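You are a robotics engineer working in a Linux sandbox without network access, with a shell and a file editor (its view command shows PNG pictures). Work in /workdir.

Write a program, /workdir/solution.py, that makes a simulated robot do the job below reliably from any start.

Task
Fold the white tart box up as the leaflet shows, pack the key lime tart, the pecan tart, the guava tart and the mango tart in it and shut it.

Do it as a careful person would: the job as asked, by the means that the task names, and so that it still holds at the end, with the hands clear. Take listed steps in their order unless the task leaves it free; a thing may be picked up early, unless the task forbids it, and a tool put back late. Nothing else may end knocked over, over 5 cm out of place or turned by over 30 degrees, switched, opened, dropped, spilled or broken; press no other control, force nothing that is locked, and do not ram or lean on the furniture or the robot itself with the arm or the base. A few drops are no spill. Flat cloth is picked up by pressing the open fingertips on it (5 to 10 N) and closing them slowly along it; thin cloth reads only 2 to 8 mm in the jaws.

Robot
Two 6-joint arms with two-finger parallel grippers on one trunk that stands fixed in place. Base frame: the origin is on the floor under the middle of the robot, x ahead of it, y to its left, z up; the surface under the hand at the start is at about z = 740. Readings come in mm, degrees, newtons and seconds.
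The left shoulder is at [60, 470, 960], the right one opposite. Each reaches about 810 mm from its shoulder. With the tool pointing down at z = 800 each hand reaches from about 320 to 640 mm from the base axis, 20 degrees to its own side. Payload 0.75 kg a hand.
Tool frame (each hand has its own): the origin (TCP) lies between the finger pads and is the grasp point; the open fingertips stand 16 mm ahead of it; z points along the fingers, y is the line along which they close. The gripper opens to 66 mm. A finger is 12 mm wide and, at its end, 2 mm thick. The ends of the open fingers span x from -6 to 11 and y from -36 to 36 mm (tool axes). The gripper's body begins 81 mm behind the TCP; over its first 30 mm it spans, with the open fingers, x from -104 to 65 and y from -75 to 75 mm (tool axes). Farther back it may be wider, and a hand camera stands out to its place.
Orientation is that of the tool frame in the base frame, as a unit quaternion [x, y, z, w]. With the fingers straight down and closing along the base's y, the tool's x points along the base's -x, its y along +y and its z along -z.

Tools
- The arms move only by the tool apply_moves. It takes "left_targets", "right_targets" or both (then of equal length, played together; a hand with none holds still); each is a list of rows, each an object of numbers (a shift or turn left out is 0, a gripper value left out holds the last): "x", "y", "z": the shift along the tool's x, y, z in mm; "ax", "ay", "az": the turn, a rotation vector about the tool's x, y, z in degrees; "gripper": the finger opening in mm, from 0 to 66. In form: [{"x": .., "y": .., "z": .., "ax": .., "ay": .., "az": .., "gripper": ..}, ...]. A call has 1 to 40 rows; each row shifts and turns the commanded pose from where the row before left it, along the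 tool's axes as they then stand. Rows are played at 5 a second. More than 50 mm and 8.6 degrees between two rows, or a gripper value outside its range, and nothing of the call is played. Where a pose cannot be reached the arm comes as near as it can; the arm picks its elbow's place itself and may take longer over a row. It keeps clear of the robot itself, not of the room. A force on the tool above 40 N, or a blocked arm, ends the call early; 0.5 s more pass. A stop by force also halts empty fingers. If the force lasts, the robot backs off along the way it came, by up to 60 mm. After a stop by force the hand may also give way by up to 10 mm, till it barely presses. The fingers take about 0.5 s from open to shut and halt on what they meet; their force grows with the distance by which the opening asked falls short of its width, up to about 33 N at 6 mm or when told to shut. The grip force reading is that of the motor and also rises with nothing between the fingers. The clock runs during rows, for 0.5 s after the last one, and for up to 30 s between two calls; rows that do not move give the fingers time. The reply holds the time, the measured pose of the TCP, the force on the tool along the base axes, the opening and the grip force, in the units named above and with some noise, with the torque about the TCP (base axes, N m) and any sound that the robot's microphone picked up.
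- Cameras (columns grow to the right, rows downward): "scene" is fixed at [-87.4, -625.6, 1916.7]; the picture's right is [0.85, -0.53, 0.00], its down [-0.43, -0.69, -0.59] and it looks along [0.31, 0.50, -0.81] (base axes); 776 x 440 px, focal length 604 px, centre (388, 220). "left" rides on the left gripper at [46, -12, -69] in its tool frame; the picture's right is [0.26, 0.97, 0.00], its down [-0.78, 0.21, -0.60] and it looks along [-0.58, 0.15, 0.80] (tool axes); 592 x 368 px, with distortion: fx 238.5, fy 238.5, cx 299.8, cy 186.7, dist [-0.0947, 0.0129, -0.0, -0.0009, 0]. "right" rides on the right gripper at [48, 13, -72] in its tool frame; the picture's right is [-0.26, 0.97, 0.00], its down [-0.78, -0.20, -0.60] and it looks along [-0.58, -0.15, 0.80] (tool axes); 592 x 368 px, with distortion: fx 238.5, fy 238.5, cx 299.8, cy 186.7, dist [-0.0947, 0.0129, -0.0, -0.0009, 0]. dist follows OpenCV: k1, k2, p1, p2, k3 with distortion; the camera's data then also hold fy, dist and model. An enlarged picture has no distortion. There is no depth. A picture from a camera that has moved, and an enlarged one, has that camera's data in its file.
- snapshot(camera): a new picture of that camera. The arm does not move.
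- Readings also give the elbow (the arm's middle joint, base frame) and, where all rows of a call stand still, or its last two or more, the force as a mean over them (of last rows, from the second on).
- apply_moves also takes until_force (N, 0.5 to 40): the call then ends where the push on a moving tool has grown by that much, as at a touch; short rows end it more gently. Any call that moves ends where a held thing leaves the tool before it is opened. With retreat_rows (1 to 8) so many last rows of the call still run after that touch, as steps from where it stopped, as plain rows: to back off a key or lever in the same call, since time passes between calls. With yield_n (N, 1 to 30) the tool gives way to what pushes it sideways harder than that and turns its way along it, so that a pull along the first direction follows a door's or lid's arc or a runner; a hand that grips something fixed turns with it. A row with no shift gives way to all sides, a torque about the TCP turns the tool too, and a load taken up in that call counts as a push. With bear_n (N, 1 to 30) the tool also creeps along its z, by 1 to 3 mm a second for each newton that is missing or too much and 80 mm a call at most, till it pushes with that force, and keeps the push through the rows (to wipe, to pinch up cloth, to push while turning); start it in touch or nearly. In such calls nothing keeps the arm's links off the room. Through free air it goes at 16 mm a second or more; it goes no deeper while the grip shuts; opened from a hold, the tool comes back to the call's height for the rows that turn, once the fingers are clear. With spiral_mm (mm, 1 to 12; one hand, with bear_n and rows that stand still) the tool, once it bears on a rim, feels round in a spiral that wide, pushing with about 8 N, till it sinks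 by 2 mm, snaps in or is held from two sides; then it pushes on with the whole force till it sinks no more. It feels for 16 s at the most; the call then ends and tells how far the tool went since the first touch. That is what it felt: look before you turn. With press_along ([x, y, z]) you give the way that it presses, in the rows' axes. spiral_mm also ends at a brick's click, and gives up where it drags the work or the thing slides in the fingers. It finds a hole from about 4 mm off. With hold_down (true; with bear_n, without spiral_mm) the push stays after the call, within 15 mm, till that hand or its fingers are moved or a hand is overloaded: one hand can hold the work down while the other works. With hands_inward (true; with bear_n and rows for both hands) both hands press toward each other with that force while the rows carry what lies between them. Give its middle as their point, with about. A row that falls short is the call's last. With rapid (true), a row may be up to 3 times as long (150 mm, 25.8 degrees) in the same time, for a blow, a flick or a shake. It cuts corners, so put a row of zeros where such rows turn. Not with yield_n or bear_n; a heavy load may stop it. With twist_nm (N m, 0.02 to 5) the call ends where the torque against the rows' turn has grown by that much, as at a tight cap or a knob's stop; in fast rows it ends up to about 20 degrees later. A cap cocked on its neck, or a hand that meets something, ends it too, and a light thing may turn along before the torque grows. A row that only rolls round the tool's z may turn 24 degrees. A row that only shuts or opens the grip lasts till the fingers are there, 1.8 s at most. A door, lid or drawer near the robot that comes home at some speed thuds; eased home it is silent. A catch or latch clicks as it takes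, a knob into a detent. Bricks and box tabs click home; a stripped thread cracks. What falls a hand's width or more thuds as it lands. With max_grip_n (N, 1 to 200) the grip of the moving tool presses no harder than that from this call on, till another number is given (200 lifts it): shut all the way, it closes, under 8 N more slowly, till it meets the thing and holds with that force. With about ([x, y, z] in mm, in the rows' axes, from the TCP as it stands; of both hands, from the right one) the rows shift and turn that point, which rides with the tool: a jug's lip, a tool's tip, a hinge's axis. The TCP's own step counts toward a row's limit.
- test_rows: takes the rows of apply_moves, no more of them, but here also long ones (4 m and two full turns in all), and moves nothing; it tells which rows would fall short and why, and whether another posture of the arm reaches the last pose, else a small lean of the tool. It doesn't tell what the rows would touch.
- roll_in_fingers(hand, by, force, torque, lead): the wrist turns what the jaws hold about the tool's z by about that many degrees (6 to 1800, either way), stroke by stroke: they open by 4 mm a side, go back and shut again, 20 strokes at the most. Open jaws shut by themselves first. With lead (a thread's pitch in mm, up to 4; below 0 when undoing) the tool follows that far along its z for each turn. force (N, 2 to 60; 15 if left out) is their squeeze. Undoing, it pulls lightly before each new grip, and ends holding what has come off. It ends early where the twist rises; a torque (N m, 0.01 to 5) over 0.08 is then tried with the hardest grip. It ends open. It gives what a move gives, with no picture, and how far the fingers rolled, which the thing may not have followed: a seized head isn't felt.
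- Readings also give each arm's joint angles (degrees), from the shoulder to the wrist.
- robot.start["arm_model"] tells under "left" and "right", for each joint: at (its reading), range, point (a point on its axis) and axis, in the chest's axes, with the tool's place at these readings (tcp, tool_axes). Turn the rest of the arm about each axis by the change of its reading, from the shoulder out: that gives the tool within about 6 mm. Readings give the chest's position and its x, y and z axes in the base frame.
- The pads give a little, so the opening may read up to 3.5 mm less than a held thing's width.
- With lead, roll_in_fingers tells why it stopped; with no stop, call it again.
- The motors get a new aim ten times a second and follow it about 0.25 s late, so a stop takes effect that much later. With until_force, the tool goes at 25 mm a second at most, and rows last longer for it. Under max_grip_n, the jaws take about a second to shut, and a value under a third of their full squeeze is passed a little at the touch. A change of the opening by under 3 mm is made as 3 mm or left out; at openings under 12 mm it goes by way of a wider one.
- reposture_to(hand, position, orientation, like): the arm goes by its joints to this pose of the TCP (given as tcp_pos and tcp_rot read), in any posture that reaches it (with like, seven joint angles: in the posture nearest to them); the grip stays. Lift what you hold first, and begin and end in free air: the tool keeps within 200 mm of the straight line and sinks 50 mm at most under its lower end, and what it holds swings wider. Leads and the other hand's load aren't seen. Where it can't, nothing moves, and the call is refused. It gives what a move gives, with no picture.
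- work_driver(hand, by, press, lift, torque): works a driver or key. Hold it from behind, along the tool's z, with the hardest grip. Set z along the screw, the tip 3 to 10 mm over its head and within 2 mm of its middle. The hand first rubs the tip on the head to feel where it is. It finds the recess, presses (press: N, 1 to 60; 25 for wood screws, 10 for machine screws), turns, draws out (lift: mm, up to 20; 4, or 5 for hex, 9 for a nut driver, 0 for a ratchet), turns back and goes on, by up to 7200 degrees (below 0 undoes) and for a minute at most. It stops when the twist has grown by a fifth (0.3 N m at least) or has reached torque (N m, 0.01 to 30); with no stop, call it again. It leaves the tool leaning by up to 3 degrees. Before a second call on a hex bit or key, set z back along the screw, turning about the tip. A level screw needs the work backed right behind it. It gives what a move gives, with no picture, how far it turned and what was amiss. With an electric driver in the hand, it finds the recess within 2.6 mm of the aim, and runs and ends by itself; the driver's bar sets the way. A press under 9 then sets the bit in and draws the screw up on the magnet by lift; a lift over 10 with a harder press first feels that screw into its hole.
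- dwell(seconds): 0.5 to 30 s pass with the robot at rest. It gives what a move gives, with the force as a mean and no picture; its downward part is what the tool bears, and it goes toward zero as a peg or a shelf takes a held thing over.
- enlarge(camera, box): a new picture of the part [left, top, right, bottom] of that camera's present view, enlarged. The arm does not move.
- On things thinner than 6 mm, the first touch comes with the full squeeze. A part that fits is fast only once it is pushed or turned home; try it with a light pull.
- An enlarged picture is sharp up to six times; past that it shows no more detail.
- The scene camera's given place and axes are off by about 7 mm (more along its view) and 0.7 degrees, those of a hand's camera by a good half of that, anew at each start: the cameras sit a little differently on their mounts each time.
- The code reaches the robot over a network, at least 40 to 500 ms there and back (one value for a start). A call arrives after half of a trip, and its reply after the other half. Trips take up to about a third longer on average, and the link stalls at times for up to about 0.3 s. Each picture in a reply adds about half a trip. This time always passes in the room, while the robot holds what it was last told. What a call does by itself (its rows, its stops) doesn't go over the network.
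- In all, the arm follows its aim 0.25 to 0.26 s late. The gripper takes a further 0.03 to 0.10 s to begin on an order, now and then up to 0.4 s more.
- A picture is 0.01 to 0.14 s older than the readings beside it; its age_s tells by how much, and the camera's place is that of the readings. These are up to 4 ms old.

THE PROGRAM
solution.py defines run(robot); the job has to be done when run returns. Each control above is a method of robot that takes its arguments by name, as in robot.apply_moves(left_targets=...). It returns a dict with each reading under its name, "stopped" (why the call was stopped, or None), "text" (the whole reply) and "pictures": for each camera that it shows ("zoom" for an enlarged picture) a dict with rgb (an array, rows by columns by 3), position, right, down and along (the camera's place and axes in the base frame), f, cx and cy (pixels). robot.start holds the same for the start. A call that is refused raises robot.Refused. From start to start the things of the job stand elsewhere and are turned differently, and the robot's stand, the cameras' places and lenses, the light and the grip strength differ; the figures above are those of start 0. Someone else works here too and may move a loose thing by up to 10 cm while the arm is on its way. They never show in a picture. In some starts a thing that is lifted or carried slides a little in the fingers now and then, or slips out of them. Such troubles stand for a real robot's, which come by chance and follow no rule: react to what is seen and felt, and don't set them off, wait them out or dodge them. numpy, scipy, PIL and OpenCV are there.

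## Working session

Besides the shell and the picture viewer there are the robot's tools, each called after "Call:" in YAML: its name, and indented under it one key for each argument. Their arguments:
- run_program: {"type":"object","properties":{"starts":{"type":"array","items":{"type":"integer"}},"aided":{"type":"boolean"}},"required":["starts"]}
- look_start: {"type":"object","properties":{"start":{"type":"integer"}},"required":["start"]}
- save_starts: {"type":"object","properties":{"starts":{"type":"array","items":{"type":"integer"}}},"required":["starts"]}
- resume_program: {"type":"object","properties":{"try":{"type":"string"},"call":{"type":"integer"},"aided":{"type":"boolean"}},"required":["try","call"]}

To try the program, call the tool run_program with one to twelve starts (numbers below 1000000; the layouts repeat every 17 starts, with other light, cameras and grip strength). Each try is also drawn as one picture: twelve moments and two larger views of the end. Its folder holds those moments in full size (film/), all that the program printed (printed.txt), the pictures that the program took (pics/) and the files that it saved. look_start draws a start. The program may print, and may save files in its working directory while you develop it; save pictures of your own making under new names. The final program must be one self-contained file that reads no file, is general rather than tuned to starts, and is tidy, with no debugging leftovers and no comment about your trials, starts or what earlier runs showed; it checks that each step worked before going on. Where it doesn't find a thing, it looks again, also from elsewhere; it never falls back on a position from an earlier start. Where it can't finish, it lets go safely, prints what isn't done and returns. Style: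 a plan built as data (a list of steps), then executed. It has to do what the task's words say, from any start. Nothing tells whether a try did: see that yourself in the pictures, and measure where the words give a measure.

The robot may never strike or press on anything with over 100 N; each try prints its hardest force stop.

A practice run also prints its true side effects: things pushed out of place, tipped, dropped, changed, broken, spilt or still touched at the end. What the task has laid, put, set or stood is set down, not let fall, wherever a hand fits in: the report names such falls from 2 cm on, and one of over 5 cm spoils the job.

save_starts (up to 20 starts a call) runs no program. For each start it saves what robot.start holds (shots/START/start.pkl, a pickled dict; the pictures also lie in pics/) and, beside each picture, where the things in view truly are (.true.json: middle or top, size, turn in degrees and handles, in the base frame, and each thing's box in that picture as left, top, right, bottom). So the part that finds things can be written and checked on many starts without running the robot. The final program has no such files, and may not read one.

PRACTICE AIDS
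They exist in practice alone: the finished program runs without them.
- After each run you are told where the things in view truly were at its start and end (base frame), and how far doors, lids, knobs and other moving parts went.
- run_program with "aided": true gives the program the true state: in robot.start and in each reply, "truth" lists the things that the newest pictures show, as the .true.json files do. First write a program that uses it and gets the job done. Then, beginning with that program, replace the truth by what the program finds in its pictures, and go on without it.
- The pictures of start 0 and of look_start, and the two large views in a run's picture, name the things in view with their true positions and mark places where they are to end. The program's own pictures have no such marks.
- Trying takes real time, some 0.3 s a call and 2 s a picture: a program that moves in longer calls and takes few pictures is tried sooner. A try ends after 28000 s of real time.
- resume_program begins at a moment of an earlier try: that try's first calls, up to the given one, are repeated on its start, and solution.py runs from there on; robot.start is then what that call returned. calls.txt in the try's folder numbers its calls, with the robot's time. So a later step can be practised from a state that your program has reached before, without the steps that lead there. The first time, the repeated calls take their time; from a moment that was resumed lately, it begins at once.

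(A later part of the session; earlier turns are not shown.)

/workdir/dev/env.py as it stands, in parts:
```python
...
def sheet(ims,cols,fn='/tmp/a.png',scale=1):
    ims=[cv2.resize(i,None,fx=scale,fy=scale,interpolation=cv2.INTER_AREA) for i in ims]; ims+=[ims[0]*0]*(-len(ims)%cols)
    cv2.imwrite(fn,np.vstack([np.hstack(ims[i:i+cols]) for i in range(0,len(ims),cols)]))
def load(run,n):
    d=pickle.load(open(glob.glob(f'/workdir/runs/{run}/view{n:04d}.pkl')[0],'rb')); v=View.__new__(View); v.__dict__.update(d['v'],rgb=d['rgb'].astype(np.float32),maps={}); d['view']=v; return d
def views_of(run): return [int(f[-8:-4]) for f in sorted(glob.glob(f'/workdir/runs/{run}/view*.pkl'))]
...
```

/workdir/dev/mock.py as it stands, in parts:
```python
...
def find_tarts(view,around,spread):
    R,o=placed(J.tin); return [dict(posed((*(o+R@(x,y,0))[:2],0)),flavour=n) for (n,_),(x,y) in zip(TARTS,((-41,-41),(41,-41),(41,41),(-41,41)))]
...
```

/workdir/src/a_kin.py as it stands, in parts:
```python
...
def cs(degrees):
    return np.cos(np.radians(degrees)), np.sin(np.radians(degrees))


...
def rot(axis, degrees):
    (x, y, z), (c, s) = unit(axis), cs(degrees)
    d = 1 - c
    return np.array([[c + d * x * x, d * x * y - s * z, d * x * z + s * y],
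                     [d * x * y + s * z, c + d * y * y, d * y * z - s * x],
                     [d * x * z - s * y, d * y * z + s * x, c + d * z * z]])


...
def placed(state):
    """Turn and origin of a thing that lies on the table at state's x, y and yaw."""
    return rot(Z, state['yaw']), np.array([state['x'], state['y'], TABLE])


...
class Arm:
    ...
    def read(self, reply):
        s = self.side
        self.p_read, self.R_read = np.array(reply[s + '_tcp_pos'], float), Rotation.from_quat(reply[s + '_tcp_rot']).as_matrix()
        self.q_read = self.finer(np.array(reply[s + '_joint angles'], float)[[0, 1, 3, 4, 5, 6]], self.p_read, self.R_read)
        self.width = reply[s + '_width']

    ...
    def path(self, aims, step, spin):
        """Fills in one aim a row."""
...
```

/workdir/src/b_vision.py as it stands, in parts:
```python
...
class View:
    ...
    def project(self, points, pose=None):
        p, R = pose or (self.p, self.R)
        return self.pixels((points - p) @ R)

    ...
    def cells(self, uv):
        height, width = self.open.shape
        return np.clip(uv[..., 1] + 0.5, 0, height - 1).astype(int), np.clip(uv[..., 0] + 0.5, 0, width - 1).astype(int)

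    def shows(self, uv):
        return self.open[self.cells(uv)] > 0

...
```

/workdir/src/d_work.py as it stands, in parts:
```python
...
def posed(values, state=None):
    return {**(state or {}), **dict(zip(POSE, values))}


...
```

View /tmp/a.png

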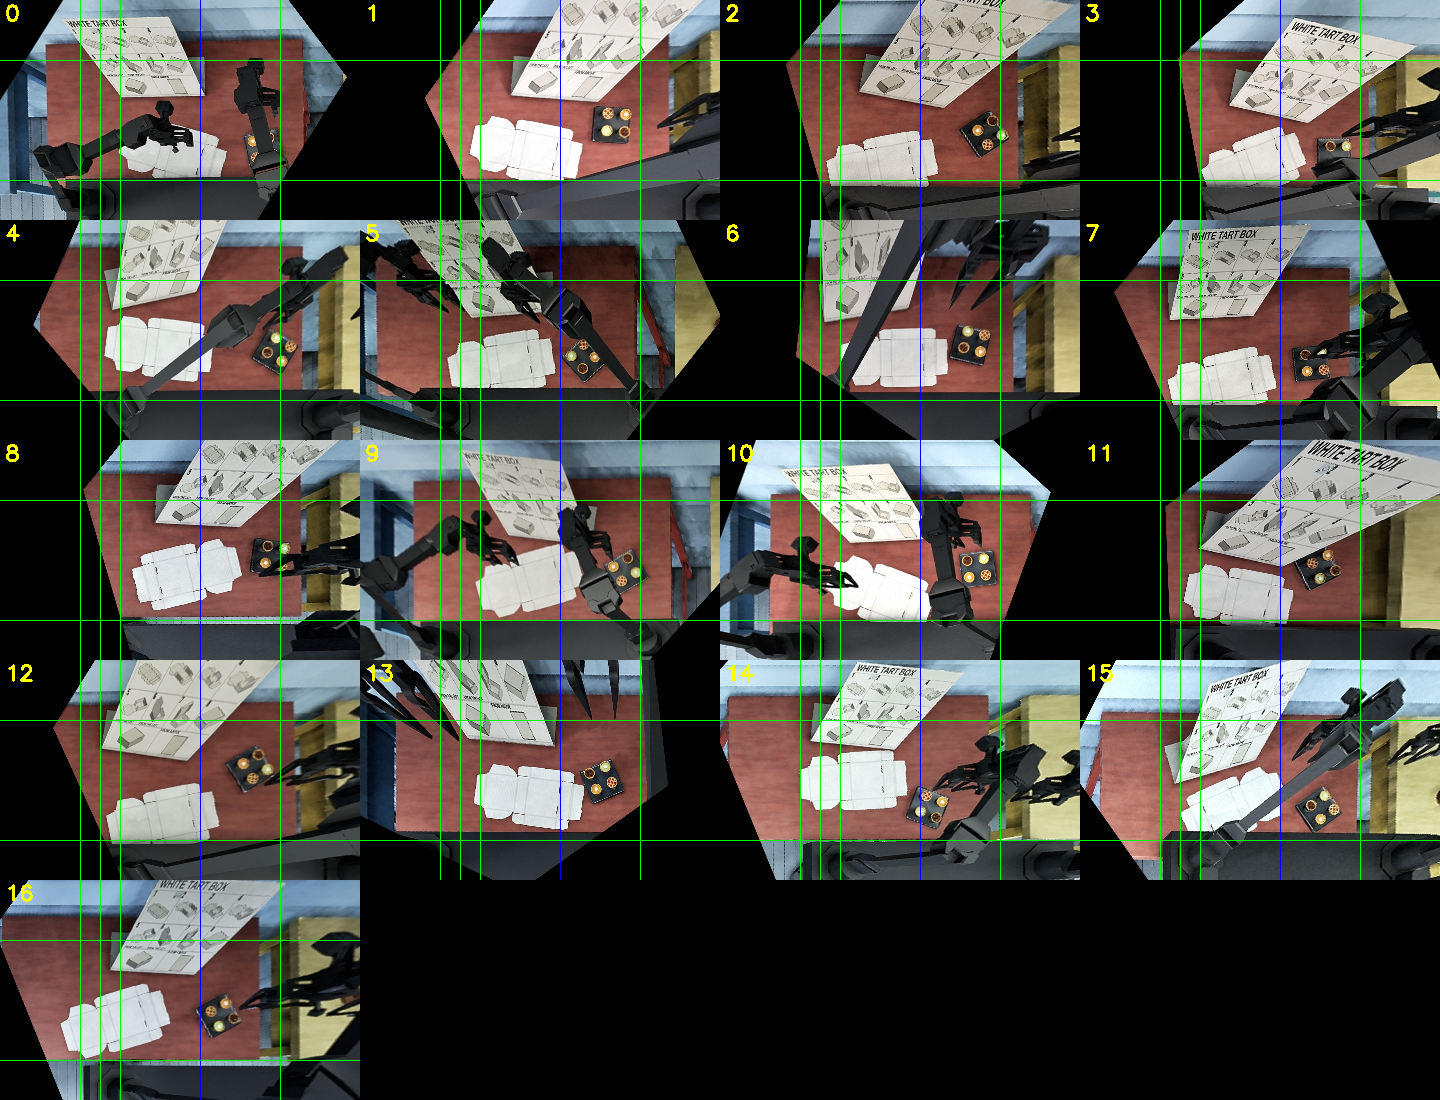

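```bash
cd /workdir && cat > /tmp/t23.py <<'EOF'
exec(open('/workdir/dev/env.py').read())
run='075_start104'; ims=[]
for n in (425,427,445,447,453,460):
    d=load(run,n); v=d['view']; print(n,{k:(t['centre'],t.get('yaw'),{a:b for a,b in t.items() if a not in('name','centre','yaw','n','box')}) for k,t in d['T'].items() if 'pecan' in k})
    ims.append(v.rgb[:,:,::-1].astype(np.uint8))
sheet(ims,2,scale=1.2)
EOF
python3 /tmp/t23.py; for r in runs/075_start1{04,07,08,11,12,14,16,18}; do echo $r; sed -n '/STEP 24/,/STEP 28/p' $r/log.txt | grep -A1 -E 'w=4[5-9]\.[0-9] \| x=' | grep -v '^--' | cut -c1-75 | paste - - | awk '{print}' | cut -c1-160; done
```

```text
425 {'pecan tart': ([496.0, -289.0, 754.0], 59.0, {'size': [51.0, 50.0, 20.0], 'tilt': 0, 'foot_top_z': [744.0, 764.0]})}
427 {'pecan tart': ([496.0, -289.0, 754.0], 59.0, {'size': [51.0, 50.0, 20.0], 'tilt': 0, 'foot_top_z': [744.0, 764.0]})}
445 {'pecan tart': ([488.0, -291.0, 752.0], 56.0, {'size': [51.0, 50.0, 20.0], 'tilt': 0, 'foot_top_z': [742.0, 762.0]})}
447 {'pecan tart': ([488.0, -291.0, 752.0], 56.0, {'size': [51.0, 50.0, 20.0], 'tilt': 0, 'foot_top_z': [742.0, 762.0]})}
453 {'pecan tart': ([373.0, -111.0, 815.0], 56.0, {'size': [51.0, 50.0, 20.0], 'tilt': 1, 'foot_top_z': [805.0, 826.0]})}
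460 {'pecan tart': ([397.0, 42.0, 751.0], 55.0, {'size': [51.0, 50.0, 20.0], 'tilt': 0, 'foot_top_z': [741.0, 761.0]})}
runs/075_start104
#414 t=952    go R [ 123.8 -303.7    9.7] e=[-1.6 -1.1 -2.1] w=47.6 | x=359	#415 t=956    go R [ -32.8 -120.8   75.5] e=[ 1.2 -0.1 -1.3] w=46.3 | side-
#434 t=982    go R [ 185.3 -277.3   15.4] e=[2.6 0.7 3.6] w=48.5 | x=359 y=	#435 t=984 TEXT ['stopped in row 4 (right hand): the held thing left the to
#451 t=1007    go R [ 177.3 -280.6   12. ] e=[1.9 1.1 0.2] w=46.4 | x=359 y	#452 t=1011    go R [  34.7 -120.7   76.5] e=[ 0.7 -0.  -0.3] w=44.8 | side
#468 t=1032    go R [  68.4 -270.    13.7] e=[1.1 1.6 1.9] w=46.0 | x=359 y	#469 t=1035    go R [ -33.5 -120.5   76. ] e=[ 0.5  0.2 -0.8] w=44.4 | side
#487 t=1060    go R [ 128.9 -217.    10.6] e=[ 1.1 -0.8 -1.2] w=46.6 | x=35	#488 t=1063    go R [  34.7 -121.3   75.9] e=[ 0.7 -0.7 -0.9] w=43.9 | side
runs/075_start107
runs/075_start108
#441 t=1217    go R [ 211.2 -179.9   15.1] e=[1.5 3.9 3.3] w=48.2 | x=350 y	#442 t=1222    go R [ -31.2 -120.1   78.1] e=[2.8 0.5 1.3] w=45.5 | x=350 y
#443 t=1222   refine box right 0.69/71 [351.2  19.1  -9.9] moved [-0.   0.3	#444 t=1225    go R [-33.1  33.1  76.4] e=[ 0.9 -1.3 -0.4] w=45.5 | x=350 y
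#445 t=1227    go R [-36.5  34.1  37.2] e=[-2.5 -0.2 -1.6] w=45.5 | x=350 y	#446 t=1228    go R [-32.9  35.3  37.6] e=[ 1.1  0.9 -1.2] w=45.5 | x=350 y
#447 t=1229    go R [-32.6  35.6  39.6] e=[1.4 1.3 0.8] w=45.5 | x=350 y=21	#448 t=1231    go R [-32.3  33.6  13.2] e=[ 1.7 -0.7  2.4] w=45.5 | x=350 y
#449 t=1233    go R [-31.9  33.6  13.1] e=[ 2.1 -0.8  2.4] w=58.4 | x=350 y	#463 t=1258    go R [ 128.8 -177.2   15. ] e=[0.7 1.  3.3] w=48.5 | x=350 y
#464 t=1261    go R [  32.2 -119.8   77.4] e=[-1.8  0.8  0.6] w=45.5 | x=35	#465 t=1261   refine box right 0.67/85 [350.9  18.9 -10.1] moved [-0.4  0.1
#466 t=1264    go R [34.1 32.4 73.4] e=[ 0.1 -1.9 -3.4] w=45.5 | x=350 y=21	#467 t=1265    go R [33.9 35.4 37.8] e=[-0.1  1.  -1. ] w=45.5 | x=350 y=21
#468 t=1267    go R [32.6 35.4 38.1] e=[-1.4  1.  -0.6] w=45.5 | x=350 y=21	#469 t=1268    go R [35.6 35.6 43.7] e=[1.6 1.3 4.9] w=45.5 | x=350 y=21 ya
#470 t=1270    go R [36.  32.2 11.9] e=[ 2.  -2.1  1.2] w=45.9 | x=350 y=21	#471 t=1272    go R [36.4 32.5 11.7] e=[ 2.4 -1.9  1. ] w=57.8 | x=350 y=21
#481 t=1290    go R [ 202.7 -267.1   10.5] e=[-1.1 -1.3 -1.3] w=47.9 | x=35	#482 t=1295    go R [ -31.7 -120.5   75.9] e=[ 2.3  0.1 -0.8] w=45.2 | x=35
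#483 t=1295   refine box right 0.70/70 [351.   19.2  -9.9] moved [-0.3  0.4	#484 t=1298    go R [-33.6 -27.6  77.3] e=[ 0.4 -2.   0.5] w=45.2 | x=350 y
#485 t=1299    go R [-34.5 -25.3  38.7] e=[-0.5  0.4 -0.1] w=45.2 | x=350 y	#486 t=1301    go R [-34.7 -26.   10.7] e=[-0.7 -0.4 -0.1] w=45.2 | x=350 y
#487 t=1303    go R [-34.6 -27.    8.8] e=[-0.6 -1.3 -2. ] w=58.4 | x=350 y	#497 t=1323    go R [ 122.6 -261.5    9.7] e=[ 0.3 -1.6 -2.1] w=47.5 | x=35
#498 t=1326    go R [  34. -119.   77.] e=[-0.   1.6  0.2] w=46.9 | x=350 y	#499 t=1326   refine box right 0.70/89 [351.  19. -10.] moved [-0.3  0.2 -0
#500 t=1329    go R [ 33.9 -27.5  76.9] e=[-0.1 -1.9  0.1] w=46.9 | x=350 y	#501 t=1330    go R [ 32.7 -25.5  38.1] e=[-1.3  0.2 -0.7] w=46.9 | x=350 y
#502 t=1332    go R [ 33.9 -26.   38.8] e=[-0.1 -0.3  0. ] w=46.9 | x=350 y	#503 t=1334    go R [ 32.  -25.5  10.2] e=[-2.   0.2 -0.6] w=46.9 | x=350 y
#504 t=1336    go R [ 32.1 -25.9   9.6] e=[-1.9 -0.3 -1.2] w=57.8 | x=350 y	
runs/075_start111
#432 t=1152    go R [ 145.2 -385.5   10.7] e=[-0.5  0.4 -1.1] w=47.9 | x=34	#433 t=1157    go R [ -31.8 -121.2   76. ] e=[ 2.2 -0.6 -0.8] w=46.2 | x=34
#434 t=1157   refine box right 0.62/52 [349.7  21.9  -8.7] moved [ 0.1  0.6	#435 t=1160    go R [-32.9  31.9  73.4] e=[ 1.1 -2.5 -3.4] w=46.2 | x=349 y
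#436 t=1161    go R [-33.5  35.9  38.6] e=[ 0.5  1.5 -0.2] w=46.2 | x=349 y	#437 t=1163    go R [-34.5  34.   40. ] e=[-0.5 -0.3  1.2] w=46.2 | x=349 y
#438 t=1164    go R [-34.5  34.9  38.8] e=[-0.5  0.6  0. ] w=46.2 | x=349 y	#439 t=1166    go R [-34.   34.5  10.7] e=[ 0.   0.2 -0.1] w=46.2 | x=349 y
#440 t=1168    go R [-33.6  33.9   9.5] e=[ 0.4 -0.5 -1.3] w=58.4 | x=349 y	#452 t=1190    go R [ 210.2 -336.    10.2] e=[-0.1 -0.2 -1.6] w=46.9 | x=34
#453 t=1194    go R [  32.6 -120.4   76.6] e=[-1.4  0.3 -0.2] w=45.5 | x=34	#454 t=1194   refine box right 0.66/82 [349.5  22.   -8.9] moved [-0.1  0.7
#455 t=1197    go R [33.9 31.5 74.4] e=[-0.1 -2.8 -2.4] w=45.5 | x=349 y=23	#456 t=1199    go R [34.1 35.  36.9] e=[ 0.1  0.6 -1.9] w=45.5 | x=349 y=23
#457 t=1200    go R [34.5 36.3 38.2] e=[ 0.5  2.  -0.5] w=45.5 | x=349 y=23	#458 t=1201    go R [33.8 34.7 39.8] e=[-0.2  0.3  1. ] w=45.5 | x=349 y=23
#459 t=1203    go R [34.2 34.3 11.7] e=[ 0.2 -0.   0.9] w=45.5 | x=349 y=23	#460 t=1205    go R [33.4 34.  10.3] e=[-0.6 -0.4 -0.5] w=58.4 | x=349 y=23
#473 t=1226    go R [  94.8 -322.2   12.5] e=[-1.1 -1.1  0.7] w=46.2 | x=34	#474 t=1230    go R [ -33.1 -122.3   74.7] e=[ 0.9 -1.7 -2. ] w=45.5 | x=34
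#475 t=1230   refine box right 0.62/45 [350.5  21.5  -8.3] moved [0.9 0.3 0	#476 t=1233    go R [-34.4 -28.2  74.6] e=[-0.4 -2.6 -2.1] w=45.5 | x=349 y
#477 t=1234    go R [-34.  -25.1  37.1] e=[ 0.   0.5 -1.7] w=45.5 | x=349 y	#478 t=1236    go R [-33.2 -25.4  39.1] e=[0.8 0.2 0.3] w=45.5 | x=349 y=23
#479 t=1238    go R [-34.7 -24.8  10.6] e=[-0.7  0.8 -0.2] w=45.5 | x=349 y	#480 t=1240    go R [-34.4 -24.8  10.1] e=[-0.4  0.8 -0.7] w=57.8 | x=349 y
#493 t=1264    go R [ 160.1 -271.2   12. ] e=[-0.3 -0.2  0.3] w=47.9 | x=34	#494 t=1268    go R [  34.8 -120.7   77.7] e=[ 0.8 -0.1  0.9] w=46.5 | x=34
#495 t=1268   refine box right 0.71/90 [349.3  22.1  -8.9] moved [-0.3  0.9	#496 t=1270    go R [ 34.4 -26.8  76.5] e=[ 0.4 -1.1 -0.3] w=46.5 | x=349 y
#497 t=1272    go R [ 33.3 -25.2  37.8] e=[-0.7  0.4 -1. ] w=46.5 | x=349 y	#498 t=1273    go R [ 34.1 -25.7  38.7] e=[ 0.1 -0.1 -0.1] w=46.5 | x=349 y
#499 t=1275    go R [ 33.  -28.1   8.2] e=[-1.  -2.4 -2.6] w=46.9 | x=349 y	#500 t=1276    go R [ 33.3 -28.5   5.6] e=[-0.7 -2.8 -5.2] w=58.4 | x=349 y
runs/075_start112
#450 t=1272    go R [ 191.1 -328.9   10.8] e=[-2.   0.2 -1. ] w=48.3 | x=35	#451 t=1277    go R [ -31.3 -120.3   76.7] e=[ 2.7  0.3 -0. ] w=45.4 | x=35
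#452 t=1277   refine box right 0.58/60 [353.8  24.1  -9.7] moved [-0.1  0.4	#453 t=1280    go R [-32.8  31.5  72.8] e=[ 1.2 -2.8 -3.9] w=45.4 | x=359 y
#454 t=1282    go R [-35.   34.2  36.7] e=[-1.  -0.1 -2. ] w=45.4 | x=359 y	#455 t=1283    go R [-34.5  35.5  40.4] e=[-0.5  1.1  1.6] w=45.4 | x=359 y
#456 t=1285    go R [-34.7  33.4  36.4] e=[-0.7 -1.  -2.4] w=45.4 | x=359 y	#457 t=1287    go R [-34.5  32.    8.7] e=[-0.5 -2.3 -2.1] w=45.6 | x=359 y
#458 t=1289    go R [-34.7  32.6   8.4] e=[-0.7 -1.8 -2.4] w=58.6 | x=359 y	#471 t=1313    go R [ 166.8 -251.9    9.9] e=[-3.4 -1.5 -1.9] w=47.9 | x=35
#472 t=1317    go R [  36.5 -121.3   74.2] e=[ 2.5 -0.7 -2.6] w=44.7 | x=35	#490 t=1352    go R [ 114.  -353.8   10.5] e=[-0.4 -1.6 -1.3] w=46.2 | x=35
#491 t=1357    go R [ -30.4 -120.3   75.4] e=[ 3.6  0.3 -1.4] w=46.0 | x=35	#492 t=1357   refine box right 0.63/65 [354.3  24.5  -9.8] moved [0.4 0.8 0
#493 t=1360    go R [-33.  -26.3  77. ] e=[ 1.  -0.7  0.2] w=46.0 | x=359 y	#494 t=1361    go R [-33.8 -25.5  38.5] e=[ 0.2  0.1 -0.3] w=46.0 | x=359 y
#495 t=1363    go R [-34.6 -26.   11.1] e=[-0.6 -0.3  0.3] w=46.0 | x=359 y	#496 t=1365    go R [-34.9 -26.6  10.1] e=[-0.9 -1.  -0.6] w=58.0 | x=359 y
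#508 t=1389    go R [  90.3 -274.5   10.2] e=[-0.9 -0.9 -1.6] w=48.3 | x=35	#509 t=1393    go R [  34.3 -120.7   77.2] e=[ 0.3 -0.1  0.4] w=45.6 | x=35
#510 t=1393   refine box right 0.70/88 [353.1  23.6 -10. ] moved [-0.8 -0.1	#511 t=1396    go R [ 34.7 -27.4  74.1] e=[ 0.7 -1.8 -2.7] w=45.6 | x=359 y
#512 t=1398    go R [ 34.5 -25.5  38.4] e=[ 0.5  0.2 -0.4] w=45.6 | x=359 y	#513 t=1399    go R [ 33.5 -26.2  10.6] e=[-0.5 -0.5 -0.2] w=45.6 | x=359 y
#514 t=1402    go R [ 33.2 -27.2   6.5] e=[-0.8 -1.5 -4.3] w=57.5 | x=359 y	
runs/075_start114
runs/075_start116
#493 t=1424    go R [  14.5 -169.7    4.3] e=[-1.9 -2.3 -7.5] w=45.2 | x=35	#494 t=1426    go R [ -37.1 -123.9   66.1] e=[ -3.1  -3.2 -10.7] w=42.9 | x
#515 t=1465    go R [  22.7 -255.8   10.5] e=[ 0.4 -1.1 -1.3] w=47.9 | x=35	#516 t=1468    go R [  33.1 -120.1   75.5] e=[-0.9  0.6 -1.3] w=43.2 | x=35
#554 t=1542    go R [  91.1 -241.5   11.4] e=[ 1.2  0.6 -0.3] w=46.9 | x=35	#555 t=1545    go R [  33.6 -121.3   76.2] e=[-0.4 -0.6 -0.6] w=45.5 | x=35
#556 t=1545   refine box right 0.69/83 [349.   20.6 -10.9] moved [-0.3  1.9	#557 t=1548    go R [ 38.9 -25.7  76.7] e=[ 4.9 -0.1 -0. ] w=45.5 | x=355 y
#558 t=1550    go R [ 35.3 -27.3  41. ] e=[ 1.3 -1.6  2.2] w=45.5 | x=355 y	#559 t=1551    go R [ 34.2 -24.8  38.7] e=[ 0.2  0.8 -0.1] w=45.5 | x=355 y
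#560 t=1553    go R [ 32.6 -26.   10.5] e=[-1.4 -0.3 -0.3] w=45.5 | x=355 y	#561 t=1555    go R [ 33.  -26.4   9.5] e=[-1.  -0.7 -1.3] w=58.4 | x=355 y
runs/075_start118
#461 t=1231    go R [  76.8 -164.     8.4] e=[-0.8 -2.5 -3.4] w=46.4 | x=34	#462 t=1234    go R [ -30.7 -119.8   76.6] e=[ 3.3  0.8 -0.1] w=43.3 | x=34
#481 t=1265    go R [  95.3 -240.6   15. ] e=[2.3 1.6 3.2] w=46.8 | x=344 y	#482 t=1268    go R [  34.5 -122.7   74.5] e=[ 0.5 -2.1 -2.3] w=44.1 | x=34
#519 t=1334    go R [ 157.7 -231.1   10.7] e=[ 0.3 -0.1 -1.1] w=48.8 | x=34	#520 t=1338    go R [  35.9 -120.5   74.1] e=[ 1.9  0.2 -2.6] w=43.7 | x=34
```

View /tmp/a.png

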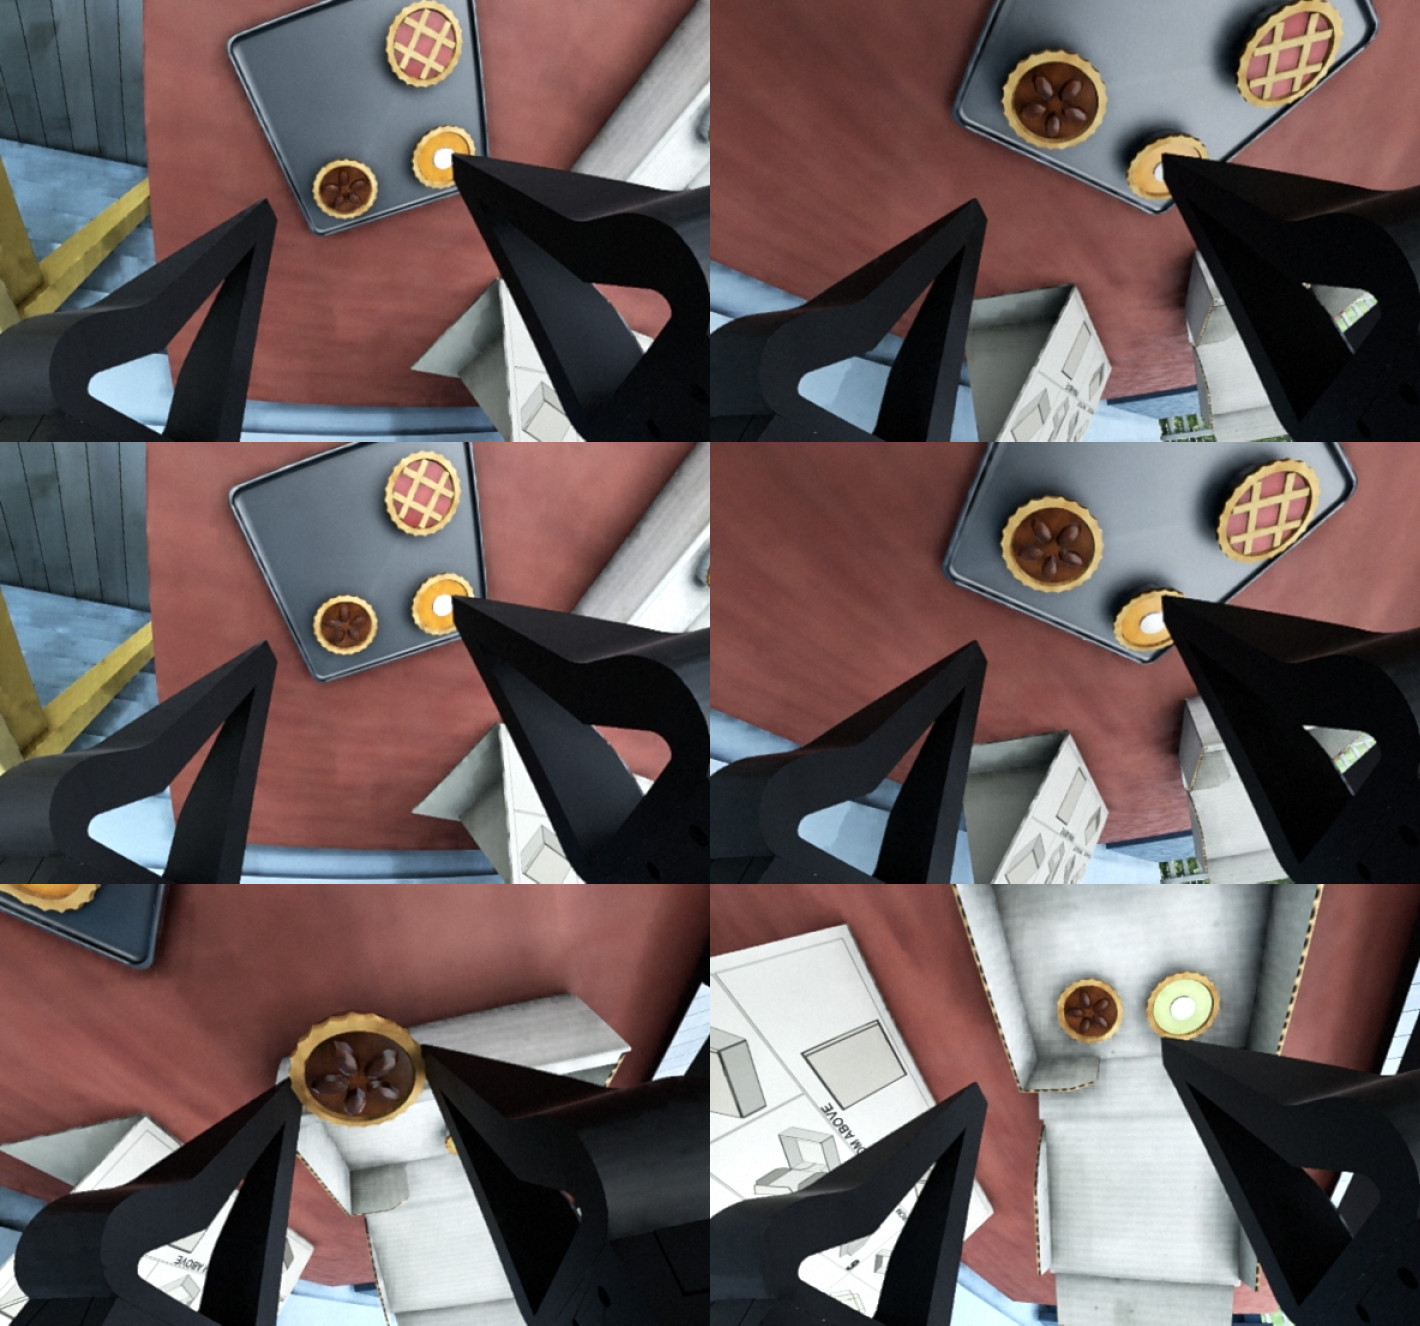

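```bash
cd /workdir && sed -n '/STEP 24/,/STEP 25/p' runs/075_start116/log.txt | cut -c1-150; for r in 107 114; do sed -n '/STEP 24/,/STEP 25/p' runs/075_start$r/log.txt | cut -c1-100; done
```

```text
#466 t=1373 STEP 24 pack the key lime tart
#467 t=1379    go L [-82.4 351.6 299.7] e=[ 3.6  0.1 -0.3] w=65.7 | x=354 y=19 yaw=-10
#468 t=1381    go R [  57.3 -228.1  141.2] e=[1.1 2.  1.9] w=66.0 | x=354 y=19 yaw=-10
#469 t=1381   tarts ['guava 1.00 [-4.9  0.3]', 'mango 1.00 [-4.8  1. ]', 'mango 0.69 IS key lime tart[-4.5 -0.3]', 'pecan 0.75 [-4.5  1.9]']
#470 t=1384    go R [ 120.4 -237.7  241.7] e=[-0.1 -1.7 -2.6] w=66.0 | x=355 y=20 yaw=-11
#471 t=1384   tarts ['mango 1.00 [-4.5  0.2]', 'guava 1.00 [-4.3 -0.7]', 'key lime 1.00 [-4.4 -0.4]', 'pecan 0.53 [-3.8  0.6]']
#472 t=1388    go R [  15.3 -167.2   83.7] e=[-1.1  0.5  1.9] w=66.0 | x=354 y=19 yaw=-10
#473 t=1388   tarts ['mango 1.00 IS key lime tart[-5.3 -0.4]']
#474 t=1391    go R [  55.2 -229.1  138.7] e=[-1.   0.9 -0.6] w=66.0 | x=354 y=19 yaw=-10
#475 t=1391   tarts ['guava 1.00 [-5.  -0.4]', 'mango 1.00 [-4.9  0.4]', 'key lime 0.67 [-4.5 -0.8]', 'pecan 0.75 [-4.7  1.4]']
#476 t=1394    go R [  17.7 -170.8   82. ] e=[ 1.3 -2.7  0.2] w=66.0 | x=354 y=19 yaw=-10
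#477 t=1394   tarts ['mango 1.00 IS key lime tart[-5.3 -0.4]']
#478 t=1397    go R [  56.8 -228.6  137.5] e=[ 0.6  1.4 -1.7] w=66.0 | x=354 y=19 yaw=-10
#479 t=1397   tarts ['guava 1.00 [-5.2 -0.3]', 'mango 1.00 [-5.   0.6]', 'mango 0.67 IS key lime tart[-4.6 -0.6]', 'pecan 0.75 [-4.9  1.6]']
#480 t=1400    go R [ 119.6 -233.8  242.6] e=[-1.   2.2 -1.8] w=66.0 | x=355 y=20 yaw=-11
#481 t=1400   tarts ['guava 1.00 [-4.1 -0.7]', 'mango 1.00 [-4.3  0.3]', 'key lime 1.00 [-4.2 -0.4]', 'pecan 0.50 [-3.5  0.7]']
#482 t=1404    go R [  20.6 -167.8   83.5] e=[ 3.9 -0.3  1.7] w=66.0 | x=354 y=19 yaw=-10
#483 t=1404   tarts ['mango 1.00 IS key lime tart[-5.3 -0.5]']
#484 t=1407    go R [  55.5 -229.7  138.3] e=[-0.7  0.4 -1. ] w=66.0 | x=354 y=19 yaw=-10
#485 t=1407   tarts ['guava 1.00 [-5.1 -0.3]', 'mango 1.00 [-5.   0.6]', 'pecan 0.75 [-4.8  1.4]', 'mango 0.67 IS key lime tart[-4.6 -0.8]']
#486 t=1410    go R [ 121.2 -235.8  240.6] e=[ 0.6  0.2 -3.8] w=66.0 | x=355 y=20 yaw=-11
#487 t=1410   tarts ['guava 1.00 [-4.2 -0.5]', 'mango 1.00 [-4.4  0.4]', 'key lime 1.00 [-4.4 -0.2]']
#488 t=1415    go R [  16.7 -167.5   39.5] e=[ 0.2 -0.1  1.8] w=66.0 | x=354 y=19 yaw=-10
#489 t=1416    go R [  15.9 -167.8   37.6] e=[-0.6 -0.4 -0.1] w=66.0 | x=354 y=19 yaw=-10
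#490 t=1418    go R [  18.2 -165.1   18.3] e=[1.8 2.3 6.5] w=65.7 | x=354 y=19 yaw=-10
#491 t=1420    go R [  18.  -165.1   16.7] e=[1.6 2.3 4.9] w=65.7 | x=354 y=19 yaw=-10
#492 t=1421    go R [  17.7 -165.3   15.2] e=[1.2 2.1 3.4] w=65.7 | x=354 y=19 yaw=-10
#493 t=1424    go R [  14.5 -169.7    4.3] e=[-1.9 -2.3 -7.5] w=45.2 | x=354 y=19 yaw=-10
#494 t=1426    go R [ -37.1 -123.9   66.1] e=[ -3.1  -3.2 -10.7] w=42.9 | x=354 y=19 yaw=-10
#495 t=1426   refine box right 0.62/36 [350.9  21.6 -10.4] moved [1.6 3.  0.3] err side-=-3.5 ear-+=+2.5 x=-3.6 y=+2.2 yaw=-0.1
#496 t=1430    go R [-33.2  32.   72.1] e=[ 0.8 -2.3 -4.7] w=42.9 | x=355 y=19 yaw=-10
#497 t=1432    go R [-34.2  33.5  36.4] e=[-0.2 -0.9 -2.4] w=42.9 | x=355 y=19 yaw=-10
#498 t=1433    go R [-34.1  32.8  36.5] e=[-0.1 -1.6 -2.3] w=42.9 | x=355 y=19 yaw=-10
#499 t=1435    go R [-33.   33.6  39.6] e=[ 1.  -0.7  0.9] w=42.9 | x=355 y=19 yaw=-10
#500 t=1436    go R [-33.6  34.3  11. ] e=[ 0.4 -0.   0.2] w=42.9 | x=355 y=19 yaw=-10
#501 t=1439    go R [-34.8  34.2  10.3] e=[-0.8 -0.2 -0.4] w=57.8 | x=355 y=19 yaw=-10
#502 t=1441    go R [-35.2  14.6  93.6] e=[-1.2  0.8  0.4] w=57.8 | x=355 y=19 yaw=-10
#503 t=1444    go R [ 11.3  -8.7 134.9] e=[0.3 0.4 0.3] w=66.0 | x=355 y=19 yaw=-10
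#504 t=1444   tarts ['key lime 1.00 [-3.8 -1.2]']
#504 t=1444   -> ok 
#504 t=1444 STEP 25 pack the pecan tart
#460 t=1202 STEP 24 pack the key lime tart
#461 t=1208    go L [-69.9 346.8 301.9] e=[ 0.8 -0.5  1.9] w=66.1 | ear--=90 x=350 y=26 yaw=-8
#462 t=1210    go R [  65.2 -228.5  138.7] e=[-0.5  1.2 -0.9] w=66.1 | ear--=90 x=350 y=25 yaw=-8
#463 t=1210   tarts ['key lime 1.00 [-0.4  1.1]', 'guava 1.00 [-0.7  2.1]', 'pecan 0.78 [0.7 0.5]', 
#464 t=1213    go R [  71.4 -166.2   80. ] e=[-1.5 -2.3 -1.7] w=66.1 | ear--=90 x=350 y=26 yaw=-8
#465 t=1213   tarts ['key lime 1.00 [-0.4  0.8]']
#466 t=1215    go R [  73.1 -164.5   37.8] e=[ 0.1 -0.4 -0. ] w=66.1 | ear--=90 x=350 y=26 yaw=-8
#467 t=1216    go R [  73.7 -164.7   11.4] e=[ 0.8 -0.6 -0.4] w=66.1 | ear--=90 x=350 y=26 yaw=-8
#468 t=1218    go R [  71.9 -164.3   10.6] e=[-1.  -0.2 -1.1] w=47.2 | ear--=90 x=350 y=26 yaw=-8
#469 t=1221    go R [ -34.2 -121.3   77.4] e=[-0.2 -0.7  0.7] w=43.8 | ear--=90 x=350 y=26 yaw=-8
#470 t=1221   refine box right 0.55/72 [350.4  27.9  -8.2] moved [0.6 1.8 0.1] err side-=-3.9 ear--=
#471 t=1224    go R [-32.7  31.6  76.3] e=[ 1.3 -2.8 -0.5] w=43.8 | ear--=90 x=350 y=26 yaw=-8
#472 t=1226    go R [-35.1  34.6  37.9] e=[-1.1  0.3 -0.9] w=43.8 | ear--=90 x=350 y=26 yaw=-8
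#473 t=1227    go R [-36.1  33.8  36.5] e=[-2.1 -0.5 -2.2] w=43.8 | ear--=90 x=350 y=26 yaw=-8
#474 t=1229    go R [-33.4  36.   41. ] e=[0.6 1.7 2.2] w=43.8 | ear--=90 x=350 y=26 yaw=-8
#475 t=1230    go R [-33.1  33.4   9.3] e=[ 0.9 -1.  -1.4] w=43.8 | ear--=90 x=350 y=26 yaw=-8
#476 t=1232    go R [-34.6  32.6   5.6] e=[-0.6 -1.7 -5.1] w=57.7 | ear--=90 x=350 y=26 yaw=-8
#477 t=1234    go R [-34.2  14.5  91.6] e=[-0.2  0.7 -1.6] w=57.7 | ear--=90 x=350 y=26 yaw=-8
#478 t=1237    go R [-17.   10.2 142.9] e=[-0.4  0.8 -2.3] w=65.8 | ear--=90 x=350 y=26 yaw=-8
#479 t=1237   tarts ['key lime 1.00 [0.8 0.6]']
#479 t=1237   -> ok 
#479 t=1237 STEP 25 pack the pecan tart
#538 t=1537 STEP 24 pack the key lime tart
#539 t=1542    go L [-82.3 352.4 299.2] e=[-1.  -0.7 -0.8] w=65.9 | x=349 y=15 yaw=-10
#540 t=1545    go R [ 230.8 -207.   137.2] e=[ 0.1  1.6 -3.4] w=65.9 | lid=2 x=349 y=15 yaw=-10
#541 t=1545   tarts ['mango 1.00 [2.1 2.2]', 'pecan 1.00 [1.4 3.9]', 'key lime 0.78 [3.6 4.9]', 'gua
#542 t=1548    go R [ 230.6 -249.8   82. ] e=[-0.6  1.7  0.2] w=65.9 | lid=2 x=349 y=15 yaw=-10
#543 t=1548   tarts ['key lime 1.00 [3.2 3.8]']
#544 t=1550    go R [ 228.8 -253.6   38.4] e=[-2.1 -0.9  0.6] w=65.9 | lid=2 x=349 y=15 yaw=-10
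#545 t=1552    go R [ 230.4 -252.7   36.7] e=[-0.5  0.  -1.1] w=65.9 | lid=2 x=349 y=15 yaw=-10
#546 t=1553    go R [ 230.9 -252.6   37.5] e=[ 0.   0.1 -0.3] w=65.9 | lid=2 x=349 y=15 yaw=-10
#547 t=1555    go R [ 230.9 -251.5   12.4] e=[0.  1.2 0.6] w=65.9 | lid=2 x=349 y=15 yaw=-10
#548 t=1556    go R [ 229.5 -253.9   10. ] e=[-1.4 -1.2 -1.8] w=65.9 | lid=2 x=349 y=15 yaw=-10
#549 t=1558    go R [ 231.  -252.1   12.7] e=[0.1 0.5 0.9] w=65.9 | lid=2 x=349 y=15 yaw=-10
#550 t=1560    go R [ 231.3 -250.9   13.8] e=[0.4 1.8 2. ] w=47.5 | lid=2 x=349 y=15 yaw=-10
#551 t=1565    go R [ -33.  -121.5   77.1] e=[ 1.  -0.9  0.3] w=45.0 | side-=90 x=349 y=15 yaw=-10
#552 t=1565   refine box right 0.55/51 [350.   17.8  -9.6] moved [-0.3 -0.5  0.2] err lid=-6.4 side+
#553 t=1569    go R [-32.5  32.6  75.9] e=[ 1.5 -1.8 -0.9] w=45.0 | back=39 side-=90 x=349 y=15 yaw=
#554 t=1570    go R [-33.3  35.7  38.6] e=[ 0.7  1.3 -0.1] w=45.0 | back=39 side-=90 x=349 y=15 yaw=
#555 t=1572    go R [-34.3  35.9  37.9] e=[-0.3  1.6 -0.9] w=45.0 | back=39 side-=90 x=349 y=15 yaw=
#556 t=1573    go R [-34.2  34.8  38.9] e=[-0.2  0.5  0.1] w=45.0 | back=39 side-=90 x=349 y=15 yaw=
#557 t=1575    go R [-33.6  33.7  11.4] e=[ 0.4 -0.7  0.6] w=45.0 | back=39 side-=90 x=349 y=15 yaw=
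#558 t=1578    go R [-34.3  33.8  11.2] e=[-0.3 -0.6  0.4] w=58.0 | back=39 side-=90 x=349 y=15 yaw=
#559 t=1580    go R [-33.6  12.5  94.4] e=[ 0.4 -1.3  1.1] w=58.0 | back=39 side-=90 x=349 y=15 yaw=
#560 t=1582    go R [-16.1   8.6 145.4] e=[ 0.8 -0.8  0.1] w=65.9 | back=39 side-=90 x=349 y=15 yaw=
#561 t=1582   tarts ['key lime 1.00 [0.9 0.8]']
#561 t=1582   -> ok 
#561 t=1582 STEP 25 pack the pecan tart
```

```bash
cd /workdir && cat > /tmp/t23.py <<'EOF'
exec(open('/workdir/dev/env.py').read())
run='075_start116'; ims=[]
for n in (469,483,487,495):
    d=load(run,n); v=d['view']; print(n,{k:(t['centre'],t.get('size')) for k,t in d['T'].items() if k.endswith(' tart') or 'tin' in k})
    ims.append(v.rgb[:,:,::-1].astype(np.uint8))
sheet(ims,2,scale=1.2)
# flavour statistics over all runs
import collections
S=collections.defaultdict(list)
for run in sorted(glob.glob('/workdir/runs/07[0-5]_start*')):
    run=os.path.basename(run)
    for n in views_of(run):
        d=load(run,n)
        if not d['step'].startswith('pack') or d['view'].side!='right': continue
        v=d['view']
        for k,t in d['T'].items():
            if not k.endswith(' tart') or t['centre'][2]>758: continue
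            for tt in find_tarts(v,posed(t['centre'][:2]),(12,12))[:1]:
                def colours(radii, z):
                    ring = [(r * cs(a)[0], r * cs(a)[1], z) for r in radii for a in range(0, 360, 8)]
                    uv = v.project(placed(tt)[1] + np.array(ring)); return v.rgb[v.cells(uv)][v.shows(uv)]
                f,c=colours((11,13,15),21),colours((22,),23)
                if len(f)<20 or len(c)<10: continue
                S[k].append((run,n,f,c))
pickle.dump(dict(S),open('/tmp/flav.pkl','wb')); print({k:len(v) for k,v in S.items()})
EOF
python3 /tmp/t23.py
```

```text
469 {'key lime tart': ([338.0, -153.0, 754.0], [51.0, 50.0, 20.0]), 'pecan tart': ([329.0, -240.0, 754.0], [51.0, 50.0, 20.0]), 'guava tart': ([392.0, -155.0, 754.0], [51.0, 50.0, 20.0]), 'mango tart': ([397.0, -240.0, 754.0], [51.0, 50.0, 20.0]), 'small baking tin': ([363.0, -201.0, 744.0], [170.0, 170.0, 8.0])}
483 {'key lime tart': ([338.0, -153.0, 754.0], [51.0, 50.0, 20.0]), 'pecan tart': ([329.0, -240.0, 754.0], [51.0, 50.0, 20.0]), 'guava tart': ([392.0, -155.0, 754.0], [51.0, 50.0, 20.0]), 'mango tart': ([397.0, -240.0, 754.0], [51.0, 50.0, 20.0]), 'small baking tin': ([363.0, -201.0, 744.0], [170.0, 170.0, 8.0])}
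487 {'key lime tart': ([338.0, -153.0, 754.0], [51.0, 50.0, 20.0]), 'pecan tart': ([329.0, -240.0, 754.0], [51.0, 50.0, 20.0]), 'guava tart': ([392.0, -155.0, 754.0], [51.0, 50.0, 20.0]), 'mango tart': ([397.0, -240.0, 754.0], [51.0, 50.0, 20.0]), 'small baking tin': ([363.0, -201.0, 744.0], [170.0, 170.0, 8.0])}
495 {'key lime tart': ([295.0, -98.0, 816.0], [51.0, 50.0, 20.0]), 'pecan tart': ([329.0, -240.0, 754.0], [51.0, 50.0, 20.0]), 'guava tart': ([404.0, -154.0, 753.0], [51.0, 50.0, 20.0]), 'mango tart': ([398.0, -239.0, 754.0], [51.0, 50.0, 20.0]), 'small baking tin': ([363.0, -201.0, 744.0], [170.0, 170.0, 8.0])}
{'key lime tart': 90, 'pecan tart': 109, 'guava tart': 85, 'mango tart': 88}
```

View /tmp/a.png

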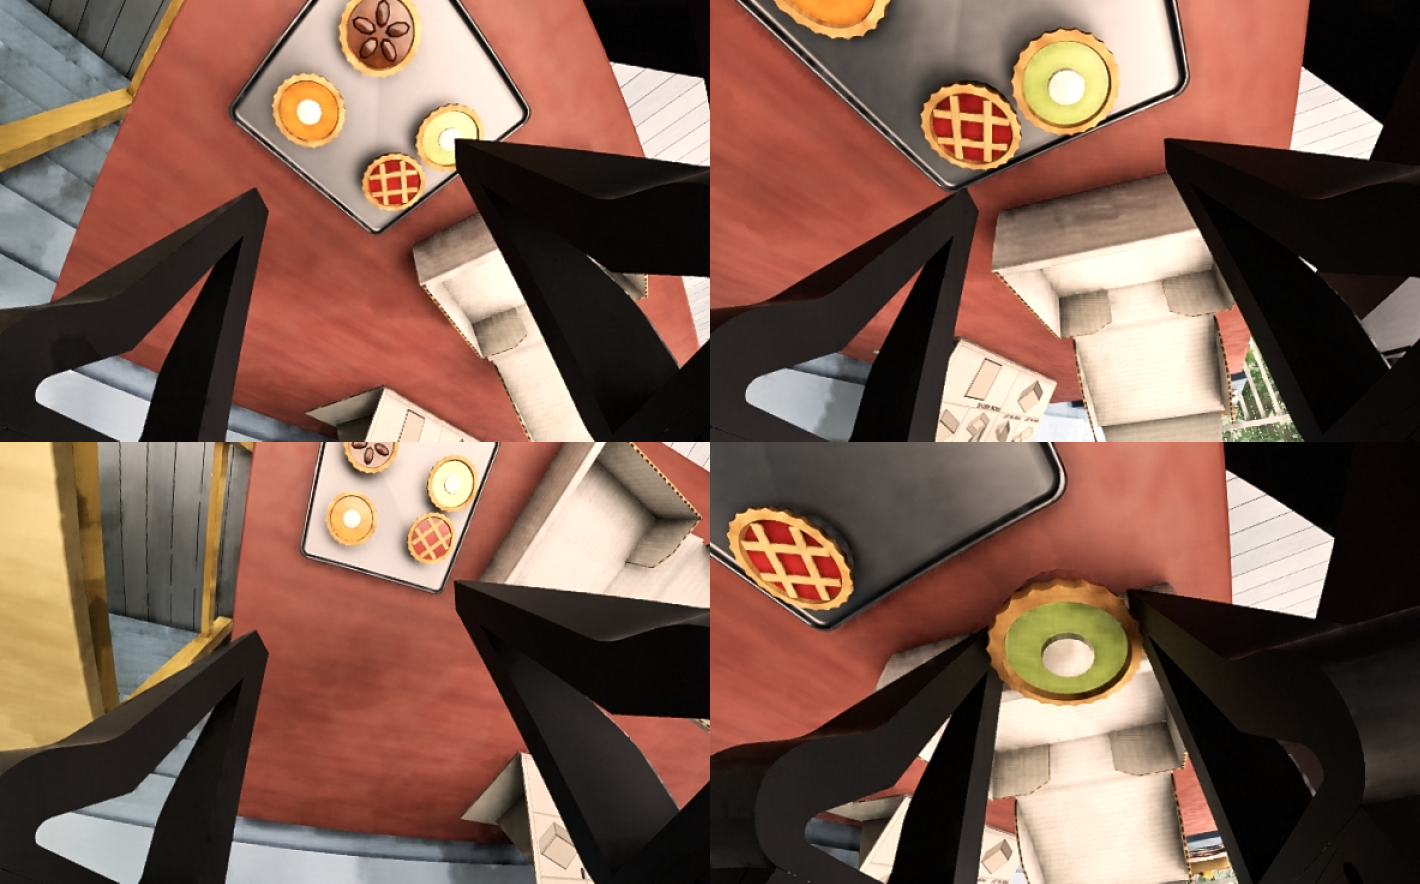

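```bash
cd /workdir && cat > /tmp/t24.py <<'EOF'
exec(open('/workdir/dev/env.py').read())
for run in sorted(glob.glob('/workdir/runs/075_start*')):
    run=os.path.basename(run); last={}; tin=None; print(run)
    for n in views_of(run):
        d=load(run,n)
        if d['step'].startswith('pack the pecan'): break
        t=d['T'].get('small baking tin')
        if not t: continue
        R=rot(Z,t['yaw']); out=''
        for k,x in d['T'].items():
            if k.endswith(' tart') and x['centre'][2]<758:
                p=((np.array(x['centre'])-t['centre'])@R)[:2]
                if k in last and np.linalg.norm(p-last[k])>3.5: out+=f' {k[:5]} {last[k]}->{p}'; last[k]=p
                last.setdefault(k,p)
        if out: print('  ',n,d['step'],t['centre'],t['yaw'],out)
EOF
python3 /tmp/t24.py; sed -n '/STEP 4 /,/STEP 5 /p' runs/075_start116/log.txt | cut -c1-150
```

```text
075_start103
075_start104
   410 pack the key lime tart [439.0, -277.0, 744.0] 34.0  key l [-41.8 -40.5]->[-19.2 -19.6]
075_start106
075_start107
   42 move the tin out of the way [376.0, -196.0, 744.0] -179.0  key l [-41.  -41.1]->[-22.8 -43.6] pecan [ 41.1 -41. ]->[ 45.3 -38.8] guava [-41.1  41. ]->[-32.3  41.6]
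075_start108
075_start110
075_start111
075_start112
075_start113
   42 move the tin out of the way [465.0, -191.0, 744.0] -88.0  key l [-41.3 -41.5]->[-38.6 -44.7] guava [-41.5  41.3]->[-42.9  31.5] mango [40.8 40.6]->[43.3 36.5]
075_start114
075_start116
   44 move the tin out of the way [363.0, -201.0, 744.0] -90.0  key l [-41.2 -40.5]->[-48. -25.] pecan [ 41.4 -40.9]->[ 39. -34.] guava [-40.5  41.2]->[-46.  29.] mango [40.9 41.4]->[39. 34.]
   495 pack the key lime tart [363.0, -201.0, 744.0] -90.0  guava [-46.  29.]->[-47.  41.]
075_start118
   44 move the tin out of the way [428.0, -193.0, 744.0] -89.0  key l [-41.5 -39.9]->[-42.6 -36.3] pecan [ 40.3 -40.7]->[ 39.4 -36.7] guava [-40.7  42. ]->[-44.6  23.8] mango [41.1 41.2]->[40.5 29.3]
#29 t=91 STEP 4 move the tin out of the way
#30 t=98    go L [-160.6  126.   298.4] e=[ 0.6  0.4 -1.6] w=66.0 | x=502 y=266 yaw=3
#31 t=105    go R [-106.5 -506.3  242.2] e=[-4.3  0.2 -0.1] w=66.0 | x=502 y=265 yaw=3
#32 t=105   refine tin right 0.91/43 [358.8 -33.  -21.5] moved [-1.2 -1.  -0.5] ([363.0, -33.0], -111.0)
#33 t=110    go R [-186.1 -363.2   74.2] e=[-0.9  3.  -0.8] w=26.1 | x=502 y=266 yaw=3
#34 t=110   refine tin right 0.93/25 [358.9 -33.5 -21.6] moved [ 0.1 -0.4 -0.1] ([363.0, -33.0], -111.0)
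#35 t=112    go R [-187.1 -365.3   29.3] e=[-1.8  1.3  1.3] w=26.1 | x=502 y=266 yaw=3
#36 t=114    go R [-185.6 -363.3   28.8] e=[-0.4  3.3  0.8] w=26.1 | x=502 y=266 yaw=3
#37 t=115    go R [-186.2 -367.8   27.5] e=[-0.9 -1.2 -0.5] w=26.1 | x=502 y=266 yaw=3
#38 t=117    go R [-184.8 -369.1    1.6] e=[ 0.4 -2.5 -2.4] w=26.1 | x=502 y=266 yaw=3
#39 t=120    go R [-185.1 -369.3    1.4] e=[ 0.2 -2.7 -2.6] w=2.6 | x=502 y=266 yaw=3
#40 t=125    go R [-162.6 -538.3    2.9] e=[ 0.4  0.9 -1.1] w=2.6 | x=502 y=265 yaw=3
#41 t=126    go R [-162.3 -539.4    3. ] e=[ 0.7 -0.2 -1. ] w=21.4 | x=502 y=265 yaw=3
#42 t=128    go R [-161.9 -538.9   67.1] e=[ 1.1  0.3 -2.9] w=25.4 | x=502 y=265 yaw=3
#43 t=130    go R [-158.8 -498.1  135.3] e=[ 0.3 -1.1  1.4] w=65.3 | x=502 y=265 yaw=3
#44 t=130   refine tin right 0.92/48 [ 357.6 -200.9   -0.2] moved [-1.2 -0.9 -0.2] ([363.0, -201.0], -90.0)
#44 t=130   -> ok 
#44 t=130 STEP 5 put the blank within reach
```

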